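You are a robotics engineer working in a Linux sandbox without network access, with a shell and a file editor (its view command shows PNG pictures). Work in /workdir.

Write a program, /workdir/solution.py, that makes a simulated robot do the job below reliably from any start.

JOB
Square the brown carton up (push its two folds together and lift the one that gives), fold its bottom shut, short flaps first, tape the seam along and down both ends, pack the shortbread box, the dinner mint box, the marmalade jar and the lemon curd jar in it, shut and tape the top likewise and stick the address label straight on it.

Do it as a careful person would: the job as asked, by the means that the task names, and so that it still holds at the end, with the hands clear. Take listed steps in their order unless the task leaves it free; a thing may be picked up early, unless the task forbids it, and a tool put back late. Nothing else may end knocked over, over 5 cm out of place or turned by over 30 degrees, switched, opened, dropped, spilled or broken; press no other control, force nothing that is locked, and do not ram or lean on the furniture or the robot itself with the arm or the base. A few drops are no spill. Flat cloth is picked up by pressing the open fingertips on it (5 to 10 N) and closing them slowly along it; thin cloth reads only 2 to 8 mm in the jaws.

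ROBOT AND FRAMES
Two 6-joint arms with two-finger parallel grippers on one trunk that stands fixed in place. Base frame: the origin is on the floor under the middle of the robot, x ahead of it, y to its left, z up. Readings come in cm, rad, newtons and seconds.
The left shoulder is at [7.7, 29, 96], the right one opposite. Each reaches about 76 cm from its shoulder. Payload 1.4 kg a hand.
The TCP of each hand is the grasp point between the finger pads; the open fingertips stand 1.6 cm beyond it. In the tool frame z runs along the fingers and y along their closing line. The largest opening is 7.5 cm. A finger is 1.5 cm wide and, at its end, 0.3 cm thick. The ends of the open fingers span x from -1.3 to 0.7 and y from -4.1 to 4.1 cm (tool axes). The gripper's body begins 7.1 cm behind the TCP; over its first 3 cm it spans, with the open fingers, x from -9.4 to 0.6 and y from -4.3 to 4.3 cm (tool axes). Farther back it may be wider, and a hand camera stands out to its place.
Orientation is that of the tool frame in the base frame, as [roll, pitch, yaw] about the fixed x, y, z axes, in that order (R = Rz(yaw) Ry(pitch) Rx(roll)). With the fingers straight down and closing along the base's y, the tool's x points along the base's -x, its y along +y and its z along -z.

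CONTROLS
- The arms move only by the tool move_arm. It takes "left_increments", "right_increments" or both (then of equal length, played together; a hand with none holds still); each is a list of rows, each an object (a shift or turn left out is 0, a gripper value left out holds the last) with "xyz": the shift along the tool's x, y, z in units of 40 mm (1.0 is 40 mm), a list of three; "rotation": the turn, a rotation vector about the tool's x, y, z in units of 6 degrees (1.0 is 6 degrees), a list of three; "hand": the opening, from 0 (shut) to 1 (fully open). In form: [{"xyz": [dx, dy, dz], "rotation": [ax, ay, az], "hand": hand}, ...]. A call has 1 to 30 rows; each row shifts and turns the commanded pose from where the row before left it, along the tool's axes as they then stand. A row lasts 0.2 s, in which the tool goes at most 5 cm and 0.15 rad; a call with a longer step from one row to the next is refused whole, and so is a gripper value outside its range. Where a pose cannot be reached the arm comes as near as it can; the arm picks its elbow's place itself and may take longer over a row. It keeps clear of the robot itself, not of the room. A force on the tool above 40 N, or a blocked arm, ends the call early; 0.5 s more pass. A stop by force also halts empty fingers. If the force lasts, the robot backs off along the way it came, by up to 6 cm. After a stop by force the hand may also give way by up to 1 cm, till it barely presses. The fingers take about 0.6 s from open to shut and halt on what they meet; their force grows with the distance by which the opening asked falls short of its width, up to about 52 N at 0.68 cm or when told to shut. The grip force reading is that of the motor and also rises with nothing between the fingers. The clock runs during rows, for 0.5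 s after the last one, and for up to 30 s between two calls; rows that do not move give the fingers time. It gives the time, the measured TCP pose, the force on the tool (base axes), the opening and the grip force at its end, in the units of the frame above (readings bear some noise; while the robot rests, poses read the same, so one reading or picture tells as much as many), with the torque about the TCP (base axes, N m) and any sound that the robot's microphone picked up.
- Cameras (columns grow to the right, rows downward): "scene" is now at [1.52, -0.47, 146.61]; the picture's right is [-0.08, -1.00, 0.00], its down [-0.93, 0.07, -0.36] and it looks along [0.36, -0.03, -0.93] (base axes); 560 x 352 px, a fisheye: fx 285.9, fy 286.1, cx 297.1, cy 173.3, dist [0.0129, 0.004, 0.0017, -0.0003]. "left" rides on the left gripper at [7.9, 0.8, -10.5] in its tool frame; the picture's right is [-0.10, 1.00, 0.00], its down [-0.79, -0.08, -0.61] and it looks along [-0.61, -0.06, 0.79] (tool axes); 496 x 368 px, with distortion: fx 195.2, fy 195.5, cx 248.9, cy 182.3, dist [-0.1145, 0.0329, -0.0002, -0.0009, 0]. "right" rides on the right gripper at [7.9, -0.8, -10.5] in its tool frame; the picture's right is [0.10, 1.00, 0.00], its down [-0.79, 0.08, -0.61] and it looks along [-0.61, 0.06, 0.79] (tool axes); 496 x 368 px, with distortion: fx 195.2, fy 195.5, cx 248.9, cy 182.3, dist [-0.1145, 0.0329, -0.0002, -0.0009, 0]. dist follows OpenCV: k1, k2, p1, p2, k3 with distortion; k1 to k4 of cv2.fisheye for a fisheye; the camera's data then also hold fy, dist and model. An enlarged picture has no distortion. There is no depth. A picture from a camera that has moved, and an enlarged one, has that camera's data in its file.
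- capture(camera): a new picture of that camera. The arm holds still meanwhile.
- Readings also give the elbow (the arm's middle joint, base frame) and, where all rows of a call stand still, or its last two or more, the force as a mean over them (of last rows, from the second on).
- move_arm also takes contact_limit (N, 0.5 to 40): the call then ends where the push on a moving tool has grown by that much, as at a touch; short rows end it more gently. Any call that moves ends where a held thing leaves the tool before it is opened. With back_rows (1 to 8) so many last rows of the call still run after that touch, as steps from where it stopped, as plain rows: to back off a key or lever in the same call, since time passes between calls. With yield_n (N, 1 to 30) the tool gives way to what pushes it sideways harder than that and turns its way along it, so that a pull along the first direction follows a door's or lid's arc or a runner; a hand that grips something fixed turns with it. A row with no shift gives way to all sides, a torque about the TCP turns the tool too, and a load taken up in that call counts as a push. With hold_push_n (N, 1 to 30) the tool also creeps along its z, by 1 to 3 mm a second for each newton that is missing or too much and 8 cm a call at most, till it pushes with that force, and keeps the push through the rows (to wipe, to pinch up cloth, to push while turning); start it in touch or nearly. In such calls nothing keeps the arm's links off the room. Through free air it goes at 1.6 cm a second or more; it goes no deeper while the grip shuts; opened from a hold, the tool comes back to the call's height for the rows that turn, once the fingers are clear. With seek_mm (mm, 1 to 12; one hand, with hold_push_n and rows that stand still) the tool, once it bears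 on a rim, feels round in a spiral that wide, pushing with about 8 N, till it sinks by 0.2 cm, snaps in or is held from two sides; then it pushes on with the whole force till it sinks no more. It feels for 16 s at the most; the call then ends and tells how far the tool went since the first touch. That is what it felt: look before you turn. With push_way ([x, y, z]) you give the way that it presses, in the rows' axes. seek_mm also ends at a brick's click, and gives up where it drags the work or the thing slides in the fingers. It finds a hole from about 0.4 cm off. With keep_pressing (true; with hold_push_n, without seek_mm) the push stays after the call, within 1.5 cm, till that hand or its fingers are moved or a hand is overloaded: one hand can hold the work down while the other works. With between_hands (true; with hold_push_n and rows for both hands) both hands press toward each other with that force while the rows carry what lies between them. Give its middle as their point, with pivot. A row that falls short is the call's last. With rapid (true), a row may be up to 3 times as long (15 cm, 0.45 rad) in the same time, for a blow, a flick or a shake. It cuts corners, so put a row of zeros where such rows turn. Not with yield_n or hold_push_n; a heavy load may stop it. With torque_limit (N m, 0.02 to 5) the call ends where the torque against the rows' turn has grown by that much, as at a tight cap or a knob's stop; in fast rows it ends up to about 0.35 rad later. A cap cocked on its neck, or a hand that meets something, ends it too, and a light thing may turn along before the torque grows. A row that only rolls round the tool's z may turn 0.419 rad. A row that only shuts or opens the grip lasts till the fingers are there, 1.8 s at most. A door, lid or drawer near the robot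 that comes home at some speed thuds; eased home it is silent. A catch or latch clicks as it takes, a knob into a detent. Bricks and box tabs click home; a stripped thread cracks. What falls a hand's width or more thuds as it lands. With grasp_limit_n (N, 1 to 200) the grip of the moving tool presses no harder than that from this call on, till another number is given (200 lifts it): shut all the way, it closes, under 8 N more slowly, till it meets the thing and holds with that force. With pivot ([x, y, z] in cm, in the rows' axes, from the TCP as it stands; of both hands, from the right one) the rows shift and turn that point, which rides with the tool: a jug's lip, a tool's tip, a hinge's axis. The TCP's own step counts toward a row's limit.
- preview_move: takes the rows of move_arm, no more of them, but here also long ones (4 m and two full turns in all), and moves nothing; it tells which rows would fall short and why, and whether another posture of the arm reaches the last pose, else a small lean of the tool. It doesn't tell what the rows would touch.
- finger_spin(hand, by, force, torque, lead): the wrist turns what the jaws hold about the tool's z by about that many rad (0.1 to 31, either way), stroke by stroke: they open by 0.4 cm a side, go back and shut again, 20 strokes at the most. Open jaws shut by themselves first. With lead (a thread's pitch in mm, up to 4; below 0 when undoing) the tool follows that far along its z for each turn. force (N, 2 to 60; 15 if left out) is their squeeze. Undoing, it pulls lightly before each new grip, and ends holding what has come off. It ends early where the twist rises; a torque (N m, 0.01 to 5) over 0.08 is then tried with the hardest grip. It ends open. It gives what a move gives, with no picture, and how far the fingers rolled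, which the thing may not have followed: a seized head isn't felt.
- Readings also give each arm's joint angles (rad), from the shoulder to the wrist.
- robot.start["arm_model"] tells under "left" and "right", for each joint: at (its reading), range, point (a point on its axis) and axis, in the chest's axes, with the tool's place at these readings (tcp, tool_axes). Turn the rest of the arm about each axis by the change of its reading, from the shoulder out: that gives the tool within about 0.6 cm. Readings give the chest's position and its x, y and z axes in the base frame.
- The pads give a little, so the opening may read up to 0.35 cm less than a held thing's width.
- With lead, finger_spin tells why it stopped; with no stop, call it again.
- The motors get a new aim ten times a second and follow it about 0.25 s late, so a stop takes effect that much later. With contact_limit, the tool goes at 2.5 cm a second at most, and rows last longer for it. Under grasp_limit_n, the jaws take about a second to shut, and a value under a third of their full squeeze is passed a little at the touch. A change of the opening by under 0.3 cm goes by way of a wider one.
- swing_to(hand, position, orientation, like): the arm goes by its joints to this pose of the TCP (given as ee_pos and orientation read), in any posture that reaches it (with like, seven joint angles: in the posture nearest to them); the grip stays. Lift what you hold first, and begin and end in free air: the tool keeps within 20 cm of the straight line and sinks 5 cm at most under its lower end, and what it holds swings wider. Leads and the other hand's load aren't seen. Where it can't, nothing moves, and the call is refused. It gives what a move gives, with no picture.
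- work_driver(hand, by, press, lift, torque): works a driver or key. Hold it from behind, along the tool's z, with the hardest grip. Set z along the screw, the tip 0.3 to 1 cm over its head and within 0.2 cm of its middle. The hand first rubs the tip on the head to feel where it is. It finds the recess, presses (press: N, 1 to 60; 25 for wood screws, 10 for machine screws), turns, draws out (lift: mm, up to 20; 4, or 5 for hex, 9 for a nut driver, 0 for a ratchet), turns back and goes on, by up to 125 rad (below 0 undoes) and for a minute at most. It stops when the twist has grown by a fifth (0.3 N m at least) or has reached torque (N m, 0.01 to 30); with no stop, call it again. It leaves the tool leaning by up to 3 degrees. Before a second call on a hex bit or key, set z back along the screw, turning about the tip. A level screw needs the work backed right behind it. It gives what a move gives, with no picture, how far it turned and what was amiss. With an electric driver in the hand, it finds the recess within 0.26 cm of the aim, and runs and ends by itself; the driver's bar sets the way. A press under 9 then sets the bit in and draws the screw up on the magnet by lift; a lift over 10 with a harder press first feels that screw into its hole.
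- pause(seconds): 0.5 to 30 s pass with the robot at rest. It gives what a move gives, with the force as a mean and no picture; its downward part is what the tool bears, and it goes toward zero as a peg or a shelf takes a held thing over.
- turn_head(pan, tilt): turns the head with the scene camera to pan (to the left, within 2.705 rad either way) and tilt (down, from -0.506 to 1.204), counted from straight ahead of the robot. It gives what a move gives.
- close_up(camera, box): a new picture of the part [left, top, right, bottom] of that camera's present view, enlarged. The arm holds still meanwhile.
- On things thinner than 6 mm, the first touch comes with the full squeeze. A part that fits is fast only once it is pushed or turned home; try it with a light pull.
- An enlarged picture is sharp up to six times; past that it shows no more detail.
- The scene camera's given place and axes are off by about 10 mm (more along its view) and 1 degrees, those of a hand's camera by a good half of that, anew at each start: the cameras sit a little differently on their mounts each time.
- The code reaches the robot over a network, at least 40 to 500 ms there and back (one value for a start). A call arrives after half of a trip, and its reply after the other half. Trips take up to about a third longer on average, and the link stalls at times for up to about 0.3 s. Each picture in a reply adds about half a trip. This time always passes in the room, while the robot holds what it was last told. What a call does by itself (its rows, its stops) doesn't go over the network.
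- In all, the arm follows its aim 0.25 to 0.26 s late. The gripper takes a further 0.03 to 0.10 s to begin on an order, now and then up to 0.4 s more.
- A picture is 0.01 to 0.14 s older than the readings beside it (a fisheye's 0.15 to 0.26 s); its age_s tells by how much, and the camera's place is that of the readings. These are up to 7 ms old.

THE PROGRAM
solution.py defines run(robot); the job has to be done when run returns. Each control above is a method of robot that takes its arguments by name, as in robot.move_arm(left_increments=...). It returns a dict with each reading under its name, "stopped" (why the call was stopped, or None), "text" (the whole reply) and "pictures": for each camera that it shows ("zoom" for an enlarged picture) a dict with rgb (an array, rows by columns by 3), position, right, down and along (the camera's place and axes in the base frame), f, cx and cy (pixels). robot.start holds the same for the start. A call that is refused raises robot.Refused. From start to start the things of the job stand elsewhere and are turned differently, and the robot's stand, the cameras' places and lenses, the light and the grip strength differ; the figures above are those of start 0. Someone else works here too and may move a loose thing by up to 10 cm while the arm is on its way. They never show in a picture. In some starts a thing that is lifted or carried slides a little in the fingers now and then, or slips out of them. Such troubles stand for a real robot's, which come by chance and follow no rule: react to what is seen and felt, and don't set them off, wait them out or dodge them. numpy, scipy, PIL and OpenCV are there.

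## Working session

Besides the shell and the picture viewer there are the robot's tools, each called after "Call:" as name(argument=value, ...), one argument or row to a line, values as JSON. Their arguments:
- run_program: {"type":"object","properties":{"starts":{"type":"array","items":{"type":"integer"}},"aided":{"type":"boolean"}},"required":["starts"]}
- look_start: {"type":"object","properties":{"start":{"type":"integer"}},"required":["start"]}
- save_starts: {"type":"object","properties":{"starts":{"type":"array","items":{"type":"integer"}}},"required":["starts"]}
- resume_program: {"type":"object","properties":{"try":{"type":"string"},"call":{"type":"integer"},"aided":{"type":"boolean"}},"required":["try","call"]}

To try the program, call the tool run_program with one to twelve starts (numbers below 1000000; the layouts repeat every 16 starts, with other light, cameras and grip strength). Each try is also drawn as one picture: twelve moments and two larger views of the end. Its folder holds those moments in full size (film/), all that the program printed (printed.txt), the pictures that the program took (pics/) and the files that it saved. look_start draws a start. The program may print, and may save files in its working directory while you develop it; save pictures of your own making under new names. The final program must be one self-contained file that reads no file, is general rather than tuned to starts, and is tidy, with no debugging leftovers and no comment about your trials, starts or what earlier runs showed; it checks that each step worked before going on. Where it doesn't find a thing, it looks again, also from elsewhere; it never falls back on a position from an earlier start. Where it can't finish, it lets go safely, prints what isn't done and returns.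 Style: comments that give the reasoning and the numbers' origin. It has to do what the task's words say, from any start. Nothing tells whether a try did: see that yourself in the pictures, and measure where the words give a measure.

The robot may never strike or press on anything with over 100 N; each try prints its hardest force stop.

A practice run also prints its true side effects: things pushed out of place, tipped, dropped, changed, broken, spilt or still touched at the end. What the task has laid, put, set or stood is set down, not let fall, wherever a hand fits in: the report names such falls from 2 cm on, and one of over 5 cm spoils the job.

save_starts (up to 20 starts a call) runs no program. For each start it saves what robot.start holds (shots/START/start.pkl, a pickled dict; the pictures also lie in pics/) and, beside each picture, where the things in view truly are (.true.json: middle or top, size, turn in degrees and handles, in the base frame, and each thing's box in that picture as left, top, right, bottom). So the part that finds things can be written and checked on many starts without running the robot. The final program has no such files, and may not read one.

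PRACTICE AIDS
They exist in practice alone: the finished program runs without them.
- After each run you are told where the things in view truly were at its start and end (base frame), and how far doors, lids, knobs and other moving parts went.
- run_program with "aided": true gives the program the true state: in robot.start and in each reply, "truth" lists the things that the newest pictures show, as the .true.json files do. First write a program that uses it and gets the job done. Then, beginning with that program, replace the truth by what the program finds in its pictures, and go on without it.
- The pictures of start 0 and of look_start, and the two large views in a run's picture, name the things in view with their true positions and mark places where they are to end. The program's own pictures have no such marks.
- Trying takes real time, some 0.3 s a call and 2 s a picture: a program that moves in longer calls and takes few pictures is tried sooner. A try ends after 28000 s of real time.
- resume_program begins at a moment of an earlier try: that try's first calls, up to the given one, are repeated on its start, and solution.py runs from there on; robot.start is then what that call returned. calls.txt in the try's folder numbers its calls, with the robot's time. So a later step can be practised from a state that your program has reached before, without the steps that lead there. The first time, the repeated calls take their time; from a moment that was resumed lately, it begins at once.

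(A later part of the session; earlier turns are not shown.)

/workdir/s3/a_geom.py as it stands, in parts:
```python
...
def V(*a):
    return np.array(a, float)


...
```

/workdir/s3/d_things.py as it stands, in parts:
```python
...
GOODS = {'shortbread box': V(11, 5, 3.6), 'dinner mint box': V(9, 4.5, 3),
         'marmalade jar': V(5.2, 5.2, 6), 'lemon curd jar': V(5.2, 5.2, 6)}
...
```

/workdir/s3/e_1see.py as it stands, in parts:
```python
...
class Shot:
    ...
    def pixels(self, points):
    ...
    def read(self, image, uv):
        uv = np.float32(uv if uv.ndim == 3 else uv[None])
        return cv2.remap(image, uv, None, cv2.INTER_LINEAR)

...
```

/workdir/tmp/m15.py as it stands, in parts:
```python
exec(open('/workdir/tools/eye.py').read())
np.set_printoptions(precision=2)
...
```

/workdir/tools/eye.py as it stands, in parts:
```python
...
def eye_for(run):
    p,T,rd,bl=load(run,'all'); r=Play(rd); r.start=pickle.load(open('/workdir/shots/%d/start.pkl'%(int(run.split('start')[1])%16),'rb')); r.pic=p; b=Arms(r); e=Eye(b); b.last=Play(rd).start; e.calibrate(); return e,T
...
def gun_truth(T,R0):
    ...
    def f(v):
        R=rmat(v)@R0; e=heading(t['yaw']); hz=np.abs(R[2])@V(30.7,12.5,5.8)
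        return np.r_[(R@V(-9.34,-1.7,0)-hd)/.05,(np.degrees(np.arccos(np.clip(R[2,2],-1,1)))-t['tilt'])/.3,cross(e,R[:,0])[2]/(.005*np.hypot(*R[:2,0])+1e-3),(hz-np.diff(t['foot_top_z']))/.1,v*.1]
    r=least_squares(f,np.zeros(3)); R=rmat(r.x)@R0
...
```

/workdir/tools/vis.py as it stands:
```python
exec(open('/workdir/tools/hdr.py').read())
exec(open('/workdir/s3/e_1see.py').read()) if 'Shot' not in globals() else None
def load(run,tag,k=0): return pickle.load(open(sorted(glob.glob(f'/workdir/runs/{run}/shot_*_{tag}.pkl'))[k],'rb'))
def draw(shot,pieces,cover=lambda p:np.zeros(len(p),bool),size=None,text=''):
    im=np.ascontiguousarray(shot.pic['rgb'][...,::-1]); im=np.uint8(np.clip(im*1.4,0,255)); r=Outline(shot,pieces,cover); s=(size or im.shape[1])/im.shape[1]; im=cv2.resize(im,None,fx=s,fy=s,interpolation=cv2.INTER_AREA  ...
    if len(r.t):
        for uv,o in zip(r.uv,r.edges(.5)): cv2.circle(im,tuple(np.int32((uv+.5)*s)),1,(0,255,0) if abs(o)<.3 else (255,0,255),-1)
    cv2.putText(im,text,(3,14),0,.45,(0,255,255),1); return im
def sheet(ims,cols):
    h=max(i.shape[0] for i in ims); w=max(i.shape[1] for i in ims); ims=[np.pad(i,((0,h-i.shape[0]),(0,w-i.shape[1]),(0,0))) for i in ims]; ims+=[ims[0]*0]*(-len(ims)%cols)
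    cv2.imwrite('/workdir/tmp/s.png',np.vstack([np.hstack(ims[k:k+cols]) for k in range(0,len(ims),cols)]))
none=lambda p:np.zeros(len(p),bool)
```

Call:
run_program(
  starts=[3,4,5,6],
  aided=true,
)

```text
start 3: the program ran to its end; ended at 894 s after 425 calls; force stops 0; side effects: none; picture: runs/061_start3/film.png
truly, at the start (base frame, cm): shortbread box middle [39.6, 16.0, 75.8], turned 178.0 degrees; brown carton inside top [39.2, -6.7, 82.8], turned -98.0 degrees; dinner mint box middle [63.6, 9.5, 75.5], turned 110.0 degrees; marmalade jar middle [58.4, 21.0, 77.0], turned 179.0 degrees; lemon curd jar middle [40.1, 25.6, 77.0], turned 11.0 degrees; address label middle [67.1, -29.1, 81.5], turned -84.0 degrees; brown carton front bottom flap middle [34.4, -6.0, 74.2], turned to 0.0 degrees (shut 90.0, open 0.0); brown carton left bottom flap middle [35.3, -2.6, 74.9], turned to 0.0 degrees (shut 90.0, open 0.0); brown carton back bottom flap middle [31.9, -22.8, 75.2], turned to 0.0 degrees (shut 90.0, open 0.0); brown carton left wall middle [44.2, -3.9, 74.9], turned to 2.0 degrees (shut 90.0, open 0.0); brown carton back wall middle [41.1, -24.2, 75.2], turned to 178.0 degrees (shut 90.0, open 0.0); brown carton front top flap middle [52.9, -8.8, 74.2], turned to 0.0 degrees (shut 90.0, open 0.0); brown carton left top flap middle [53.1, -5.2, 74.9], turned to 0.0 degrees (shut 90.0, open 0.0); brown carton back top flap middle [50.4, -25.6, 75.2], turned to 0.0 degrees (shut 90.0, open 0.0); microwave timer dial middle [53.0, 41.7, 100.7], turned to 0.0 degrees (shut 0.0, open 300.0); microwave power dial middle [53.0, 41.7, 110.4], turned to 180.0 degrees (shut 0.0, open 180.0)
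truly, at the end (base frame, cm): brown carton middle [49.9, -11.0, 79.2], turned -55.0 degrees; lemon curd jar middle [35.2, -11.8, 77.7], turned 77.0 degrees; address label middle [40.3, -18.7, 84.5], turned 36.0 degrees; microwave timer dial middle [53.0, 41.7, 100.7], turned to 0.0 degrees (shut 0.0, open 300.0); microwave power dial middle [53.0, 41.7, 110.4], turned to 180.0 degrees (shut 0.0, open 180.0); brown carton back top flap middle [39.3, -18.7, 84.3], turned to 90.0 degrees (shut 90.0, open 0.0); brown carton back wall middle [35.8, -21.2, 79.2], turned to 90.9 degrees (shut 90.0, open 0.0); brown carton right top flap middle [47.3, -22.6, 83.9], turned to 89.8 degrees (shut 90.0, open 0.0); microwave door middle [55.8, 64.6, 105.1], turned to 0.0 degrees (shut 0.0, open 100.0); brown carton right wall middle [49.8, -26.1, 79.2], turned to 89.1 degrees (shut 90.0, open 0.0); red tape gun middle [53.4, -45.9, 76.9], turned 6.0 degrees; brown carton front top flap middle [46.3, -13.5, 84.3], turned to 90.0 degrees (shut 90.0, open 0.0); brown carton back bottom flap middle [39.3, -18.7, 74.2], turned to 90.0 degrees (shut 90.0, open 0.0); brown carton left top flap middle [38.4, -9.6, 83.9], turned to 89.8 degrees (shut 90.0, open 0.0); brown carton left wall middle [35.8, -6.1, 79.2], turned to 89.1 degrees (shut 90.0, open 0.0); top sink unit drawer middle [59.6, 64.5, 78.8], slid to 0.0 (shut 0.0, open 47.5)
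truly, parts that move: brown carton front bottom flap turns from 90 (shut) to 0 (open) degrees: 0 at the start, -1.4 to 90.2 on the way, 90 at the end; brown carton left bottom flap turns from 90 (shut) to 0 (open) degrees: 0 at the start, 0 to 136.2 on the way, 89.7 at the end; brown carton back bottom flap turns from 90 (shut) to 0 (open) degrees: 0 at the start, -1.5 to 90.3 on the way, 90 at the end; brown carton left wall turns from 90 (shut) to 0 (open) degrees: 2 at the start, 2 to 135 on the way, 89.1 at the end; brown carton back wall turns from 90 (shut) to 0 (open) degrees: 178 at the start, 45 to 178 on the way, 90.9 at the end; brown carton front top flap turns from 90 (shut) to 0 (open) degrees: 0 at the start, -0.6 to 90.3 on the way, 90 at the end; brown carton left top flap turns from 90 (shut) to 0 (open) degrees: 0 at the start, 0 to 114.6 on the way, 89.8 at the end; brown carton back top flap turns from 90 (shut) to 0 (open) degrees: 0 at the start, -1 to 90.2 on the way, 90 at the end
Trying again: the shortbread box cannot be taken
Trying again: stopped in row 5 (right hand): the held thing left the tool; the commanded pose is now the measured one

start 4: the program ran to its end; ended at 238 s after 185 calls; force stops 0; side effects: none; picture: runs/061_start4/film.png
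truly, at the start (base frame, cm): brown carton middle [29.4, -4.1, 74.2], turned -89.0 degrees; shortbread box middle [37.1, 20.9, 75.8], turned 102.0 degrees; brown carton inside top [24.9, -4.1, 82.8], turned -89.0 degrees; dinner mint box middle [56.4, -5.9, 75.5], turned 73.0 degrees; marmalade jar middle [45.8, 24.8, 77.0], turned -80.0 degrees; lemon curd jar middle [28.7, 21.1, 77.0], turned -16.0 degrees; address label middle [58.9, -28.2, 81.5], turned -85.0 degrees; microwave timer dial middle [43.0, 41.7, 100.7], turned to 0.0 degrees (shut 0.0, open 300.0); brown carton front bottom flap middle [20.0, -4.1, 74.2], turned to 0.0 degrees (shut 90.0, open 0.0); brown carton left bottom flap middle [20.4, -0.6, 74.9], turned to 0.0 degrees (shut 90.0, open 0.0); brown carton left wall middle [29.4, -0.5, 74.9], turned to 2.0 degrees (shut 90.0, open 0.0); brown carton back wall middle [29.6, -21.0, 75.2], turned to 178.0 degrees (shut 90.0, open 0.0); brown carton back bottom flap middle [20.2, -21.1, 75.2], turned to 0.0 degrees (shut 90.0, open 0.0); brown carton left top flap middle [38.4, -0.5, 74.9], turned to 0.0 degrees (shut 90.0, open 0.0); brown carton front top flap middle [38.8, -4.0, 74.2], turned to 0.0 degrees (shut 90.0, open 0.0); brown carton back top flap middle [38.9, -21.0, 75.2], turned to 0.0 degrees (shut 90.0, open 0.0)
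truly, at the end (base frame, cm): brown carton middle [29.8, -11.7, 74.2], turned -90.0 degrees; shortbread box middle [36.9, 21.0, 75.8], turned 101.0 degrees; brown carton inside top [25.3, -11.7, 82.8], turned -90.0 degrees; dinner mint box middle [44.6, 14.9, 75.5], turned 74.0 degrees; marmalade jar middle [45.8, 24.8, 77.0], turned -80.0 degrees; lemon curd jar middle [28.7, 21.1, 77.0], turned -16.0 degrees; address label middle [58.9, -28.2, 81.5], turned -85.0 degrees; brown carton right wall middle [29.8, -32.2, 74.5], turned to 2.0 degrees (shut 90.0, open 0.0); brown carton left wall middle [29.8, -8.2, 74.9], turned to 2.0 degrees (shut 90.0, open 0.0); brown carton right bottom flap middle [20.8, -32.2, 74.5], turned to 0.0 degrees (shut 90.0, open 0.0); red tape gun middle [36.4, -50.2, 76.9], turned 15.0 degrees; brown carton back wall middle [29.8, -28.7, 75.2], turned to 178.0 degrees (shut 90.0, open 0.0); brown carton left bottom flap middle [20.8, -8.2, 74.9], turned to -0.6 degrees (shut 90.0, open 0.0); brown carton back bottom flap middle [20.4, -28.7, 75.1], turned to 0.4 degrees (shut 90.0, open 0.0); brown carton left top flap middle [38.8, -8.2, 74.8], turned to 0.2 degrees (shut 90.0, open 0.0); brown carton back top flap middle [39.1, -28.7, 75.1], turned to 0.4 degrees (shut 90.0, open 0.0)
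truly, parts that move: microwave timer dial turns from 0 (shut) to 300 (open) degrees: 0 at the start, 0 to 0 on the way, 0 at the end; brown carton front bottom flap turns from 90 (shut) to 0 (open) degrees: 0 at the start, 0 to 0.6 on the way, 0.6 at the end; brown carton left bottom flap turns from 90 (shut) to 0 (open) degrees: 0 at the start, -0.6 to 0 on the way, -0.6 at the end; brown carton left wall turns from 90 (shut) to 0 (open) degrees: 2 at the start, 2 to 2.1 on the way, 2 at the end; brown carton back wall turns from 90 (shut) to 0 (open) degrees: 178 at the start, 177.9 to 178 on the way, 178 at the end; brown carton back bottom flap turns from 90 (shut) to 0 (open) degrees: 0 at the start, 0 to 0.4 on the way, 0.4 at the end; brown carton left top flap turns from 90 (shut) to 0 (open) degrees: 0 at the start, 0 to 0.2 on the way, 0.2 at the end; brown carton front top flap turns from 90 (shut) to 0 (open) degrees: 0 at the start, 0 to 0.3 on the way, 0.1 at the end
Trying again: the fold did not give
Trying again: the fold did not give
Trying again: the fingers missed the folds
Trying again: the fingers missed the folds
Trying again: the fingers missed the folds
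the fingers missed the folds

start 5: the program ran to its end; ended at 594 s after 300 calls; force stops 3, the hardest at 57 N; side effects: none; picture: runs/061_start5/film.png
truly, at the start (base frame, cm): brown carton middle [40.7, -13.1, 74.2], turned -108.0 degrees; shortbread box middle [57.0, 5.1, 75.8], turned -64.0 degrees; brown carton inside top [36.5, -11.7, 82.8], turned -108.0 degrees; dinner mint box middle [59.6, -24.6, 75.5], turned 108.0 degrees; marmalade jar middle [31.9, 11.4, 77.0], turned 9.0 degrees; lemon curd jar middle [45.8, 7.7, 77.0], turned -3.0 degrees; address label middle [58.1, -38.3, 81.5], turned -103.0 degrees; microwave timer dial middle [48.0, 31.6, 100.7], turned to 0.0 degrees (shut 0.0, open 300.0); microwave power dial middle [48.0, 31.6, 110.4], turned to 180.0 degrees (shut 0.0, open 180.0); microwave door middle [50.8, 54.6, 105.1], turned to 0.0 degrees (shut 0.0, open 100.0); brown carton right bottom flap middle [25.8, -29.7, 74.5], turned to -0.0 degrees (shut 90.0, open 0.0); brown carton right wall middle [34.3, -32.6, 74.5], turned to 2.0 degrees (shut 90.0, open 0.0); brown carton back bottom flap middle [26.5, -26.3, 75.2], turned to 0.0 degrees (shut 90.0, open 0.0); red tape gun middle [44.4, -57.5, 76.9], turned -8.0 degrees; brown carton back wall middle [35.4, -29.2, 75.2], turned to 178.0 degrees (shut 90.0, open 0.0); top sink unit drawer middle [54.6, 54.5, 78.8], slid to 0.0 (shut 0.0, open 47.5)
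truly, at the end (base frame, cm): brown carton middle [47.1, -20.5, 79.2], turned -94.0 degrees; shortbread box middle [41.5, -22.9, 76.5], turned 91.0 degrees; dinner mint box middle [33.5, 20.9, 75.5], turned -162.0 degrees; marmalade jar middle [31.9, 11.3, 77.0], turned 9.0 degrees; lemon curd jar middle [45.7, 7.7, 77.0], turned -3.0 degrees; address label middle [58.1, -38.3, 81.5], turned -103.0 degrees; microwave timer dial middle [48.0, 31.6, 100.7], turned to 0.0 degrees (shut 0.0, open 300.0); brown carton right top flap middle [37.5, -32.1, 88.2], turned to -0.0 degrees (shut 90.0, open 0.0); microwave power dial middle [48.0, 31.6, 110.4], turned to 180.0 degrees (shut 0.0, open 180.0); brown carton right wall middle [37.5, -32.1, 79.2], turned to 89.1 degrees (shut 90.0, open 0.0); brown carton back top flap middle [29.8, -19.4, 88.6], turned to 1.2 degrees (shut 90.0, open 0.0); brown carton front top flap middle [47.1, -20.5, 88.6], turned to -0.9 degrees (shut 90.0, open 0.0); red tape gun middle [37.1, -57.5, 76.9], turned 12.0 degrees; brown carton right bottom flap middle [37.7, -27.8, 74.5], turned to 89.8 degrees (shut 90.0, open 0.0); brown carton back wall middle [29.7, -19.4, 79.2], turned to 90.9 degrees (shut 90.0, open 0.0); microwave door middle [50.8, 54.6, 105.1], turned to 0.0 degrees (shut 0.0, open 100.0)
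truly, parts that move: microwave timer dial turns from 0 (shut) to 300 (open) degrees: 0 at the start, 0 to 0 on the way, 0 at the end; microwave power dial turns from 0 (shut) to 180 (open) degrees: 180 at the start, 180 to 180 on the way, 180 at the end; microwave door turns from 0 (shut) to 100 (open) degrees: 0 at the start, 0 to 0 on the way, 0 at the end; brown carton right bottom flap turns from 90 (shut) to 0 (open) degrees: -0 at the start, -0.1 to 141.1 on the way, 89.8 at the end; brown carton right wall turns from 90 (shut) to 0 (open) degrees: 2 at the start, 2 to 91.1 on the way, 89.1 at the end; brown carton back bottom flap turns from 90 (shut) to 0 (open) degrees: 0 at the start, 0 to 90.3 on the way, 90 at the end; brown carton back wall turns from 90 (shut) to 0 (open) degrees: 178 at the start, 45 to 178 on the way, 90.9 at the end; top sink unit drawer slides from 0 (shut) to 475 (open) mm: 0 at the start, 0 to 0 on the way, 0 at the end
Trying again: stopped in row 8 (left hand): the arm was blocked; the commanded pose is now the measured one
Trying again: stopped in row 8 (left hand): the arm was blocked; the commanded pose is now the measured one
Trying again: stopped in row 8 (left hand): the arm was blocked; the commanded pose is now the measured one
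Trying again: stopped in row 8 (left hand): the force on the tool passed its limit at 57 N (the readings are from after the stop); the commanded pose is now the measured one
Trying again: stopped in row 8 (left hand): the force on the tool passed its limit at 52 N (the readings are from after the stop); the commanded pose is now the measured one
stopped in row 8 (left hand): the force on the tool passed its limit at 56 N (the readings are from after the stop); the commanded pose is now the measured one

start 6: the program ran to its end; ended at 671 s after 311 calls; force stops 0; side effects: gift tape gun is still touched; gift carton is still touched; gift carton front top is still touched; picture: runs/061_start6/film.png
truly, at the start (base frame, cm): brown carton middle [42.5, 0.0, 74.2], turned -90.0 degrees; shortbread box middle [60.8, 22.1, 75.8], turned -116.0 degrees; brown carton inside top [38.0, 0.0, 82.8], turned -90.0 degrees; dinner mint box middle [62.2, 9.3, 75.5], turned -116.0 degrees; marmalade jar middle [32.8, 25.0, 77.0], turned 98.0 degrees; lemon curd jar middle [50.6, 20.5, 77.0], turned 170.0 degrees; address label middle [63.5, -23.5, 81.5], turned -90.0 degrees; brown carton back bottom flap middle [33.1, -17.0, 75.2], turned to 0.0 degrees (shut 90.0, open 0.0); brown carton front bottom flap middle [33.1, 0.0, 74.2], turned to 0.0 degrees (shut 90.0, open 0.0); brown carton back wall middle [42.5, -17.0, 75.2], turned to 178.0 degrees (shut 90.0, open 0.0); brown carton left bottom flap middle [33.5, 3.5, 74.9], turned to 0.0 degrees (shut 90.0, open 0.0); brown carton left wall middle [42.5, 3.5, 74.9], turned to 2.0 degrees (shut 90.0, open 0.0); microwave timer dial middle [53.0, 46.6, 100.7], turned to 0.0 degrees (shut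 0.0, open 300.0); brown carton back top flap middle [51.9, -17.0, 75.2], turned to 0.0 degrees (shut 90.0, open 0.0); microwave power dial middle [53.0, 46.6, 110.4], turned to 180.0 degrees (shut 0.0, open 180.0); brown carton front top flap middle [51.9, 0.0, 74.2], turned to 0.0 degrees (shut 90.0, open 0.0)
truly, at the end (base frame, cm): brown carton middle [51.1, -12.5, 79.2], turned -69.0 degrees; marmalade jar middle [49.4, -21.8, 77.7], turned 71.0 degrees; lemon curd jar middle [42.5, -24.4, 77.7], turned 106.0 degrees; address label middle [63.5, -23.5, 81.5], turned -90.0 degrees; brown carton front top flap middle [47.1, -14.1, 84.3], turned to 90.2 degrees (shut 90.0, open 0.0); red tape gun middle [36.8, -1.4, 101.1], turned -74.0 degrees; brown carton left top flap middle [40.2, -8.4, 83.9], turned to 90.0 degrees (shut 90.0, open 0.0); brown carton back top flap middle [39.0, -17.5, 84.3], turned to 90.1 degrees (shut 90.0, open 0.0); brown carton left wall middle [38.6, -4.4, 79.2], turned to 89.2 degrees (shut 90.0, open 0.0); brown carton right top flap middle [45.9, -23.1, 83.9], turned to 89.9 degrees (shut 90.0, open 0.0); brown carton back wall middle [35.0, -19.0, 79.2], turned to 90.8 degrees (shut 90.0, open 0.0); brown carton right wall middle [47.5, -27.1, 79.2], turned to 89.2 degrees (shut 90.0, open 0.0); label feeder middle [66.1, -23.5, 77.7], turned -90.0 degrees; leaflet middle [81.9, 7.5, 87.3], turned -90.0 degrees
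truly, parts that move: brown carton back bottom flap turns from 90 (shut) to 0 (open) degrees: 0 at the start, -1.5 to 90.3 on the way, 90 at the end; brown carton front bottom flap turns from 90 (shut) to 0 (open) degrees: 0 at the start, -1.5 to 90.3 on the way, 90 at the end; brown carton back wall turns from 90 (shut) to 0 (open) degrees: 178 at the start, 45 to 178 on the way, 90.8 at the end; brown carton left bottom flap turns from 90 (shut) to 0 (open) degrees: 0 at the start, 0 to 146.9 on the way, 89.7 at the end; brown carton left wall turns from 90 (shut) to 0 (open) degrees: 2 at the start, 2 to 135 on the way, 89.2 at the end; microwave timer dial turns from 0 (shut) to 300 (open) degrees: 0 at the start, 0 to 0 on the way, 0 at the end; brown carton back top flap turns from 90 (shut) to 0 (open) degrees: 0 at the start, -7.5 to 90.1 on the way, 90.1 at the end; microwave power dial turns from 0 (shut) to 180 (open) degrees: 180 at the start, 180 to 180 on the way, 180 at the end
Trying again: a pose is out of reach
a pose is out of reach
```

```bash
cd /workdir; grep -a "label\|^tape\|AGAIN\|packed\|ckpt\|thing\|^set\|^place\|packer" runs/061_start3/log.txt | sed 's/array//g;s/  */ /g' | cut -c1-130 | tr '\n' ';' ; echo; echo; tail -32 runs/061_start6/log.txt | sed 's/array//g;s/  */ /g' | cut -c1-230
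```

```text
== ckpt room call 11 t 2.6;== ckpt square call 34 t 43.4;== ckpt stand call 46 t 76.1;== ckpt flaps0 call 72 t 155.2; thing 73 gun 0.92 [ 53.3 -45.7 76.9] None None;== ckpt gun call 84 t 173.8;== ckpt hold0 call 95 t 199.7;tape [1.0, 1.0];== ckpt taped0 call 128 t 268.6;packer right -0.33 0.33;== ckpt over call 141 t 336.8;place shortbread box left 7.65 [39.4 16. 75.8] [35.2 14.6 75.8];set -0.01 4.98 | C[55.8, -8.9, 79.2] y-94.0 t90 wall 89 bot 90 90;place shortbread box left 7.65 [35.4 13.5 75.8] [35.2 14.6 75.8];set -0.03 4.98 | C[55.8, -8.9, 79.2] y-94.0 t90 wall 89 bot 90 na;place shortbread box left 7.65 [35.5 13.7 75.8] [35.2 14.6 75.8];set -0.02 4.98 | C[55.8, -8.9, 79.2] y-94.0 t90 wall 89 bot 90 na;AGAIN pack the shortbread box cannot be taken;place shortbread box left 7.65 [35.4 13.6 75.8] [35.2 14.6 75.8];set 0.0 4.98 | C[55.8, -8.9, 79.2] y-94.0 t90 wall 89 bot 90 na;set 0.28 5.0 | C[55.8, -8.9, 79.2] y-94.0 t90 wall 89 bot 90 na;packed shortbread box (([-2.6, 2.8, -7.6]), 3);== ckpt shor call 218 t 459.0;place dinner mint box left 6.05 [63.3 9.3 75.5] [35.2 14.6 75.5];set -0.64 4.5 | C[55.8, -8.9, 79.2] y-94.0 t90 wall 89 bot 90 na;STOP 238 stopped in row 5 (right hand): the held thing left the tool; the commanded pose is now the measured one;AGAIN pack stopped in row 5 (right hand): the held thing left the tool; the commanded pose is now the measured one;set -0.06 4.65 | C[55.8, -8.9, 79.2] y-94.0 t90 wall 89 bot 90 na;packed dinner mint box (([-0.8, -3.5, -7.9]), 3);== ckpt dinn call 263 t 547.2;place marmalade jar left 7.68 [58.3 20.9 77. ] [38.2 14.6 77. ];set 0.06 4.88 | C[55.8, -8.9, 79.2] y-94.0 t90 wall 89 bot 90 na;set 0.38 5.12 | C[55.8, -8.9, 79.2] y-94.0 t90 wall 89 bot 90 na;packed marmalade jar (([ 8.6, 3.3, -6.3]), 0);== ckpt marm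 call 291 t 600.0;place lemon curd jar left 8.27 [40.1 25.7 77. ] [38.2 24.6 77. ];set -0.01 5.02 | C[55.8, -8.9, 79.2] y-94.0 t90 wall 89 bot 90 na;set 0.16 5.1 | CNone yNone tNone wall 89 bot 90 nan 90 90 top 1;packed lemon curd jar (([ 8.2, -4.4, -6.3]), 0);== ckpt lemo call 318 t 649.0;== ckpt flaps1 call 343 t 717.7;== ckpt hold1 call 354 t 744.3;tape [1.0, 1.0];== ckpt taped1 call 387 t 815.0;== ckpt back call 400 t 834.0;label grip 1.97 48 [ 11.8 -11.8 89.4];label below 0.96 [-0.1 0.8 -1.3] [ 0. 0.2 -0.3];label held 1.0 [ 0.3 1.2 -0.1] 56.15 -361.07;label held 1.0 [ 0.3 1.2 -0.1] 56.17 -361.09;label held 0.99 [ 0.3 0.1 -0.2] 58.7 -362.24;label end 1.0 [-0.4 -3.8 1.1] 0.91 {'name': 'address label', 'centre': [40.3, -18.7, 84.5], 'size': [7.6, 11.4, 0.0], 'yaw': 36.0,;

AGAIN tape a pose is out of reach
 heard 273 snap
anchor right [-1.4 -0.3 -2. ] set()
 gun 0.94 moved [-0.1 0.1 0.3] [-1. -2. 0.] err [-0.3 0.3 0.2]
 see#281 0.91 [ 43.1 -15.9 78.9] 111 n1 a90 [90, 90, 94, 87] | err [ 0.1 -0.1 -0.3] -1 a90 [90, 90, 90, 90] res 0.1
 thing 283 label 0.7 [ 63.3 -23.7 81.5] [-0.2 -0.2 0. ] (-90.0, 0)
 gun hover 0.92 [-0. -0. 0.]
gun gap 2.2
 gun 0.83 moved [ 1.7 -0.2 -0.6] [-0. -5. -2.] err [0.2 0. 0.2]
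shut [-3.2 -3.5 1.1] [ 6.2 -0.2 -7.8] -238.4 | C[51.1, -12.5, 79.2] y-69.0 t90 wall 89 bot 90 nan nan 90 top 90 90 90 90
 see#294 0.96 [ 43.1 -15.9 78.8] 111 n1 a90 [90, 90, 90, 90] | err [-0. -0.2 -0.4] -0 a90 [90, 90, 90, 90] res 0.1
== ckpt hold1 call 294 t 639.9
roll 295 [-16.5 -5. 110. ] [-16.2 -0.1 -4.5]
 gun 0.81 moved [ 0.1 -0.4 -0.4] [-1. -0. -0.] err [ 0.4 -0.3 -0.4]
roll 297 [-15 -5 110] [-14.7 -0.2 -5.2]
 gun 0.82 moved [ 0. 0.1 -0. ] [ 0. 0. -0.] err [ 0.4 -0.5 -0.4]
roll 299 [-13.6 -5. 110. ] [-13.9 0.1 -4.7]
 heard 300 rip, rip
roll 300 [-13.6 -1.2 103. ] [-13.2 0.3 -0.8]
roll 301 [-10.6 2.2 78. ] [-10.4 0.1 2.5]
 gun 0.79 moved [ 0.3 -0.2 0.1] [ 0. -1. -1.] err [ 0.9 -0.6 -0.3]
 heard 303 rip
roll 303 [-10.4 1.6 78. ] [-10.4 -0.4 1.5]
 heard 304 rip
roll 304 [-3. 1.6 80. ] [-2.7 -0.1 1.4]
 gun 0.68 moved [-0.1 0.2 0.1] [0. 1. 1.] err [ 0.5 -0.4 -0.4]
 heard 309 rip, rip
roll 309 [ 3. 1.6 78. ] [ 3.6 -0.3 1.5]
 heard 310 rip, rip
roll 310 [10.8 1.6 66. ] [10.2 -0.1 1.8]
 !! 311 right hand out of reach, approached as far as the arm can: row 11 (row 11: the arm would meet the other arm; short by 1.0 cm and 0.035 rad)
FAILED a pose is out of reach
```

View /workdir/runs/061_start3/film.png

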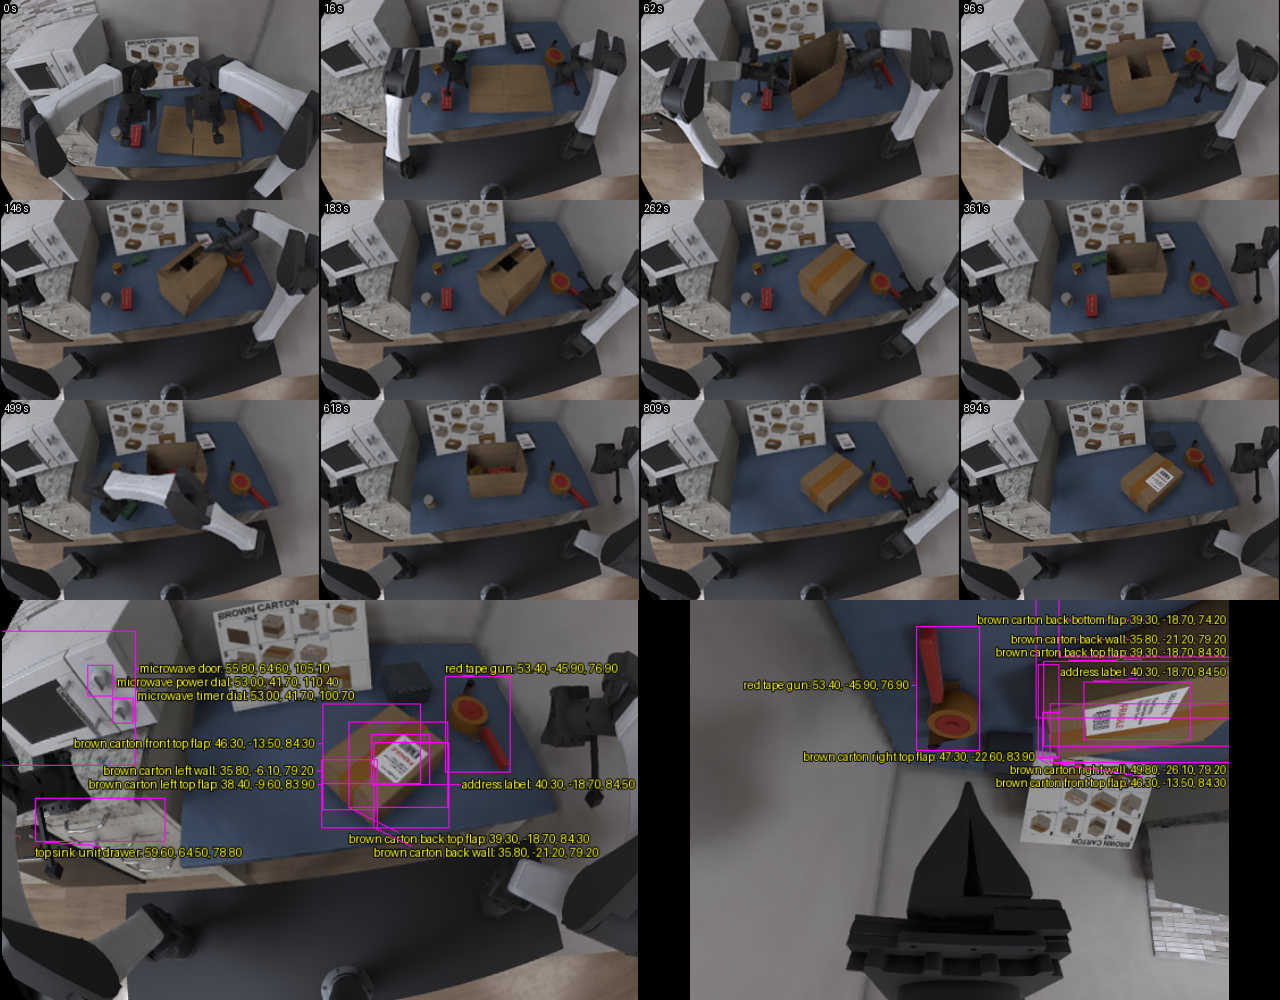

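```bash
cd /workdir; f(){ sed 's/array//g;s/  */ /g;s/\[ /[/g;s/\. / /g;s/(\[/[/g;s/\])/]/g;s/| C.*wall/wall/;s/ bot .*//' | cut -c1-${1:-140}; }; echo S4; grep -a -v "^   feel" runs/061_start4/log.txt | sed -n 6,52p | f | tr '\n' ';'; echo; echo S5;  awk '/ckpt over/{p=1} p' runs/061_start5/log.txt | head -24 | f 170; echo S6; awk '/ckpt lemo/{p=1} p' runs/061_start6/log.txt | head -48 | grep -av "^roll\|heard\| gun " | f 170
```

```text
S4
 below 0.96 [0.2 -0.1 -0.5] 0.95;pinch dinner mint box right 4.48 [0.2 0 0 ];set 0.15 4.48 wall 2;beside 0.44 0 [[0.1, -4.4, -9 ], [-0.1, 4.4, -9 ]]; 1.3 [[0., 13., -2.], [0., -14., -2.]]; 0.9 [[-0., 13., -2.], [-1., -10., -0.]]; 0.5 [[-3., 5., -0.], [-1., -6., 0.]]; 0.0 [[-2., 2., 1.], [-2., -1., -0.]]; -0.4 [[-2., 1., 1.], [0., 1., -1.]]; -0.8 [[-2., 0., 0.], [5., 1., -0.]];squeeze {'left': [0 , 0 , 0.3], 'right': [0., 0., 0.]} -0.08;(2, 28) [-0.3 -0.7 0.4] [1.2 -40.6 0.8] wall 2;(38, 5) [0.8 -5.2 1.1] [0.3 -40.2 10.2] wall 2;apart 36.27;(3, -3) [-0.2 0.7 -0.2] [1.1 -42.1 0.8] wall 2;AGAIN <lambda> the fold did not give; see#50 0.89 [29.4 -17.2 74.4] 90 n0 a2 [0, 0, 1, 0] | err [-0.1 -0 -0.3] 1 a2 [0, 0, 0, 0] res 0.0; thing 57 label 0.85 [58.1 24.1 81.5] [-0.8 52.3 -0 ] (-85.0, 0);beside 0.43 1 [[0 , -4.4, -9 ], [0.5, 3.6, -9.3]]; 1.3 [[-0., 12., -1.], [-4., -23., -2.]]; 0.9 [[-2., 10., -1.], [-0., -18., 1.]]; 0.5 [[-1., 5., 0.], [0., -11., 1.]]; 0.0 [[-1., 1., 1.], [0., -5., 2.]]; -0.4 [[-2., -2., 0.], [1., -2., -0.]]; -0.8 [[-2., -2., 0.], [2., -2., -1.]];squeeze {'left': [0 , 0 , 0.4], 'right': [0., 0., -0.]} -0.03;(2, 28) [-0.2 -0.8 0.4] [0.2 -40.6 0.9] wall 2;(38, 5) [0.9 -5.7 1.6] [-0.8 -39.8 10.4] wall 2;apart 35.32;(3, -3) [-0.1 0.4 -0.1] [0.3 -42.3 0.7] wall 2;AGAIN <lambda> the fold did not give; see#83 0.88 [29.6 -20.9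 74.4] 90 n0 a2 [0, 0, 1, 0] | err [-0.1 -0.1 -0.3] 1 a2 [0, 0, 0, 0] res 0.0; thing 90 label 0.85 [58.2 24 81.5] [-0.7 52.2 -0 ] (-85.0, 0);beside 0.33 2 [[-0.4, -4.4, -9 ], [1.7, 3.9, -9 ]]; 1.3 [[0., 13., -1.], [-2., -33., -0.]]; 0.9 [[-1., 11., -1.], [-1., -24., 1.]]; 0.5 [[-1., 7., -0.], [0., -16., 2.]];squeeze {'left': [0 , 0 , 0.3], 'right': [0 , 0 , -0.1]} 2.28;AGAIN <lambda> the fingers missed the folds; see#110 0.88 [29.6 -20.7 74.4] 91 n0 a2 [0, 0, 1, 0] | err [-0.1 -0 -0.3] 1 a2 [0, 0, 0, 0] res 0.0; thing 117 label 0.85 [58.2 24.1 81.5] [-0.7 52.3 -0 ] (-85.0, 0);beside 0.34 2 [[-0.4, -4.4, -9 ], [1.9, 4 , -9 ]]; 1.3 [[-1., 14., -1.], [-2., -31., -2.]]; 0.9 [[-1., 13., -1.], [-0., -23., 1.]]; 0.5 [[-4., 9., -1.], [1., -16., 2.]];squeeze {'left': [0 , 0 , 0.3], 'right': [0 , 0 , -0.1]} 2.51;AGAIN <lambda> the fingers missed the folds;
S5
== ckpt over call 238 t 502.1
 see#239 0.99 [38.2 -20 79.3] 86 n1 a90 [1, 0, 3, 1] | err [-0 -0.1 0.1] 0 a90 [1, 0, 3, 1] res 0.1
place shortbread box left 5.39 [56.8 4.9 75.8] [33.3 -0.3 75.8]
 below 0.96 [0.2 -0 0.4] 1.75
pinch shortbread box left 4.97 [1.1 -2 -0.4]
set 0.17 4.97 wall 89
 below 0.82 [0.5 1 0.3] 0.54
pinch shortbread box right 5.04 [3.5 0.6 -0.5]
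pack shortbread box right [(-0.8, 'box floor', 59), (-0.2, 'table', 59)] [(1.0, 'box flap far', 27), (2.6, 'box flap left', 15)]
set 0.33 5.04 wall 89
packed shortbread box ([-2.7, 3.5, -7.8], 3)
== ckpt shor call 268 t 565.0
 see#269 1.00 [38.3 -20.1 79.3] 86 n1 a90 [1, 1, 3, 1] | err [-0.1 -0.1 0.1] 0 a90 [1, 0, -1, 1] res 0.0
place dinner mint box left 6.52 [33.4 20.9 75.5] [27.3 -0.3 75.5]
STOP 272 stopped in row 8 (left hand): the force on the tool passed its limit at 57 N (the readings are from after the 
AGAIN pack stopped in row 8 (left hand): the force on the tool passed its limit at 57 N (the readings are from after the stop); the commanded pose is now the measured one
anchor left [-0 0 -0.2] {'right'}
 see#277 1.00 [38.3 -20.1 79.3] 86 n1 a90 [0, 1, 3, 1] | err [-0.1 -0.1 0.1] 0 a90 [0, 0, -1, 1] res 0.0
 see#283 1.01 [38.3 -20.1 79.4] 86 n1 a90 [1, 1, 2, 1] | err [-0.1 -0.2 0.2] 1 a90 [1, 0, -1, 1] res 0.0
place dinner mint box left 6.52 [33.4 20.8 75.5] [27.3 -0.3 75.5]
STOP 286 stopped in row 8 (left hand): the force on the tool passed its limit at 52 N (the readings are from after the 
AGAIN pack stopped in row 8 (left hand): the force on the tool passed its limit at 52 N (the readings are from after the stop); the commanded pose is now the measured one
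anchor left [-0 0 -0.3] {'right'}
 see#291 1.00 [38.3 -20.1 79.4] 86 n1 a90 [1, 1, 3, 1] | err [-0.1 -0.1 0.2] 0 a90 [1, 0, -1, 1] res 0.0
S6
== ckpt lemo call 215 t 462.0
 see#216 1.01 [40.6 -6.4 79.1] 88 n1 a90 [2, 0, 2, 1] | err [0 -0.2 -0.1] 0 a90 [1, 0, 2, 1] res 0.0
short 117 wall 89
 see#220 0.93 [40.6 -6.4 79 ] 88 n1 a90 [71, 70, 1, 0] | err [0 -0.1 -0.2] -0 a90 [70, 63, 0, 1] res 0.1
work 1.85 51
carry [40 -16 79.] 124 0.18 [7.5, 0]
clamped [[0.3, 12.2, 1.9], [-0.7, -12.1, 1.8]] wall 89
carried [[-6.2, 9.8, 2.4], [7.1, -10.4, 2 ]] wall 89
 see#225 0.89 [40.8 -16.4 78.9] 123 n1 a90 [71, 71, 1, 0] | err [-0 -0.1 -0.3] 0 a90 [70, 63, 1, 0] res 0.1
bar wall 89
far 40 wall 89
far 90 wall 89
 see#234 0.89 [43.1 -16 78.9] 111 n1 a90 [88, 87, 47, -2] | err [0 -0.1 -0.3] -0 a90 [88, 86, 47, -1] res 0.1
near 40 wall nan
near 90 wall nan
 see#240 0.96 [43.1 -15.9 78.8] 111 n1 a90 [88, 87, 47, 46] | err [0 -0.1 -0.4] -1 a90 [88, 88, 46, 44] res 0.1
== ckpt flaps1 call 240 t 529.2
gun gap 2.2
shut [-2.6 -4.2 1.4] [6.3 -0.6 -7.7] -235.23 wall 89
 see#251 1.02 [43.1 -15.9 78.8] 111 n1 a90 [90, 90, 90, 90] | err [0 -0.1 -0.4] -0 a90 [90, 90, 90, 87] res 0.1
== ckpt hold1 call 251 t 553.9
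 !! 268 right hand out of reach, approached as far as the arm can: row 12 (row 12: the arm would meet the other arm; short by 0.9 cm and 0.035 rad)
AGAIN tape a pose is out of reach
anchor right [-1.4 -0.3 -2 ] set()
 see#281 0.91 [43.1 -15.9 78.9] 111 n1 a90 [90, 90, 94, 87] | err [0.1 -0.1 -0.3] -1 a90 [90, 90, 90, 90] res 0.1
 thing 283 label 0.7 [63.3 -23.7 81.5] [-0.2 -0.2 0 ] (-90.0, 0)
```

```bash
cd /workdir; cat > tmp/f3.py <<'E'
exec(open('/workdir/tools/eye.py').read())
seen={}
for f in sorted(glob.glob('/workdir/runs/061_start5/shot_*.pkl')):
    for k,t in pickle.load(open(f,'rb'))[1].items():
        if 'carton' not in k and k not in GOODS: seen[k]=t
for k,t in seen.items(): print(k,{a:t[a] for a in('centre','size','yaw','foot_top_z','handles') if a in t})
e,T=eye_for('061_start5'); sh=e.view; im=cv2.resize(sh.pic['rgb'],None,fx=2,fy=2,interpolation=cv2.INTER_CUBIC)
print(e.front,e.side)
for z,col in((86,(255,0,0)),):
  for x in range(20,60,10):
    for y in (28,38,48):
        u,v=(sh.pixels(V(x,y,z))*2+.5).astype(int); cv2.circle(im,(int(u),int(v)),2,col,-1); cv2.putText(im,f'{x},{y}',(int(u),int(v)),0,.4,col,1)
e4,T=eye_for('061_start4'); f=sorted(glob.glob('/workdir/runs/061_start4/shot_*_all.pkl'))[3]; im4=cv2.resize(pickle.load(open(f,'rb'))[0]['rgb'],None,fx=2,fy=2,interpolation=cv2.INTER_CUBIC)
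cv2.imwrite('/workdir/tmp/s.png',np.hstack([im[:,:600],im4[:,300:950]])[:,:,::-1])
E
python3 tmp/f3.py; grep -a "^   feel" runs/061_start4/log.txt | head -14 | tr '\n' ';'; grep -a -c AGAIN runs/061_start5/log.txt;  grep -a "^squeeze\|^apart" runs/061_start[356]/log.txt | cut -c1-130
```

```text
address label {'centre': [58.1, -38.3, 81.5], 'size': [7.6, 11.4, 0.0], 'yaw': -103.0, 'foot_top_z': [81.4, 81.6]}
microwave timer dial {'centre': [48.0, 31.6, 100.7], 'handles': [[48.0, 31.6, 100.7]]}
microwave power dial {'centre': [48.0, 31.6, 110.4], 'handles': [[48.0, 31.6, 110.4]]}
microwave door {'centre': [50.8, 54.6, 105.1], 'handles': [[45.6, 40.1, 105.1]]}
red tape gun {'centre': [37.1, -57.5, 76.9], 'size': [30.7, 12.5, 5.8], 'yaw': 12.0, 'foot_top_z': [74.0, 79.8], 'handles': [[28.3, -61.2, 76.9]]}
label feeder {'centre': [60.7, -38.8, 77.7], 'size': [12.0, 11.8, 7.5], 'yaw': -103.0, 'foot_top_z': [74.0, 81.5]}
leaflet {'centre': [75.2, -8.5, 87.3], 'size': [42.0, 19.3, 26.5], 'yaw': -88.0, 'foot_top_z': [74.0, 100.5]}
top sink unit drawer {'centre': [54.6, 54.5, 78.8], 'handles': [[29.8, 54.5, 80.5]]}
microwave turntable {'centre': [67.3, 53.7, 95.8]}
calibrated [-0.3 -0.2  1.1] [-0.1  0.1  0.1] [ 55.1 -23.4] 0.79
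20.336048357024055 -73.27854721654948
calibrated [-0.  -0.1 -0.7] [0.3 0.6 0.1] [ 50.2 -13.4] 0.88
   feel 1 [-0.07, -0.09];   feel 2 [0.01, -0.05];   feel 3 [-0.01, -0.06];   feel 4 [0.01, 0.12];   feel 5 [0.22, 0.45];   feel 6 [0.62, 0.82];   feel 1 [-0.09, 0.04];   feel 2 [-0.11, 0.06];   feel 3 [-0.03, -0.04];   feel 4 [0.07, 0.16];   feel 5 [0.45, 0.53];   feel 6 [0.85];   feel 1 [-0.04, -0.07];   feel 2 [-0.12, -0.07];5
runs/061_start3/log.txt:squeeze {'left': array([0., 0., 0.]), 'right': array([0. , 0. , 0.1])} -0.17
runs/061_start3/log.txt:apart 39.56
runs/061_start5/log.txt:squeeze {'left': array([ 0.,  0., -0.]), 'right': array([0. , 0. , 0.4])} -0.2
runs/061_start5/log.txt:squeeze {'left': array([ 0. ,  0. , -0.1]), 'right': array([0. , 0. , 0.4])} -0.17
runs/061_start5/log.txt:squeeze {'left': array([ 0. ,  0. , -0.1]), 'right': array([0. , 0. , 0.4])} -0.17
runs/061_start5/log.txt:squeeze {'left': array([ 0. ,  0. , -0.1]), 'right': array([0. , 0. , 0.4])} -0.18
runs/061_start5/log.txt:apart 39.3
runs/061_start6/log.txt:squeeze {'left': array([0. , 0. , 0.1]), 'right': array([ 0. ,  0. , -0.1])} -0.68
runs/061_start6/log.txt:apart 39.47
```

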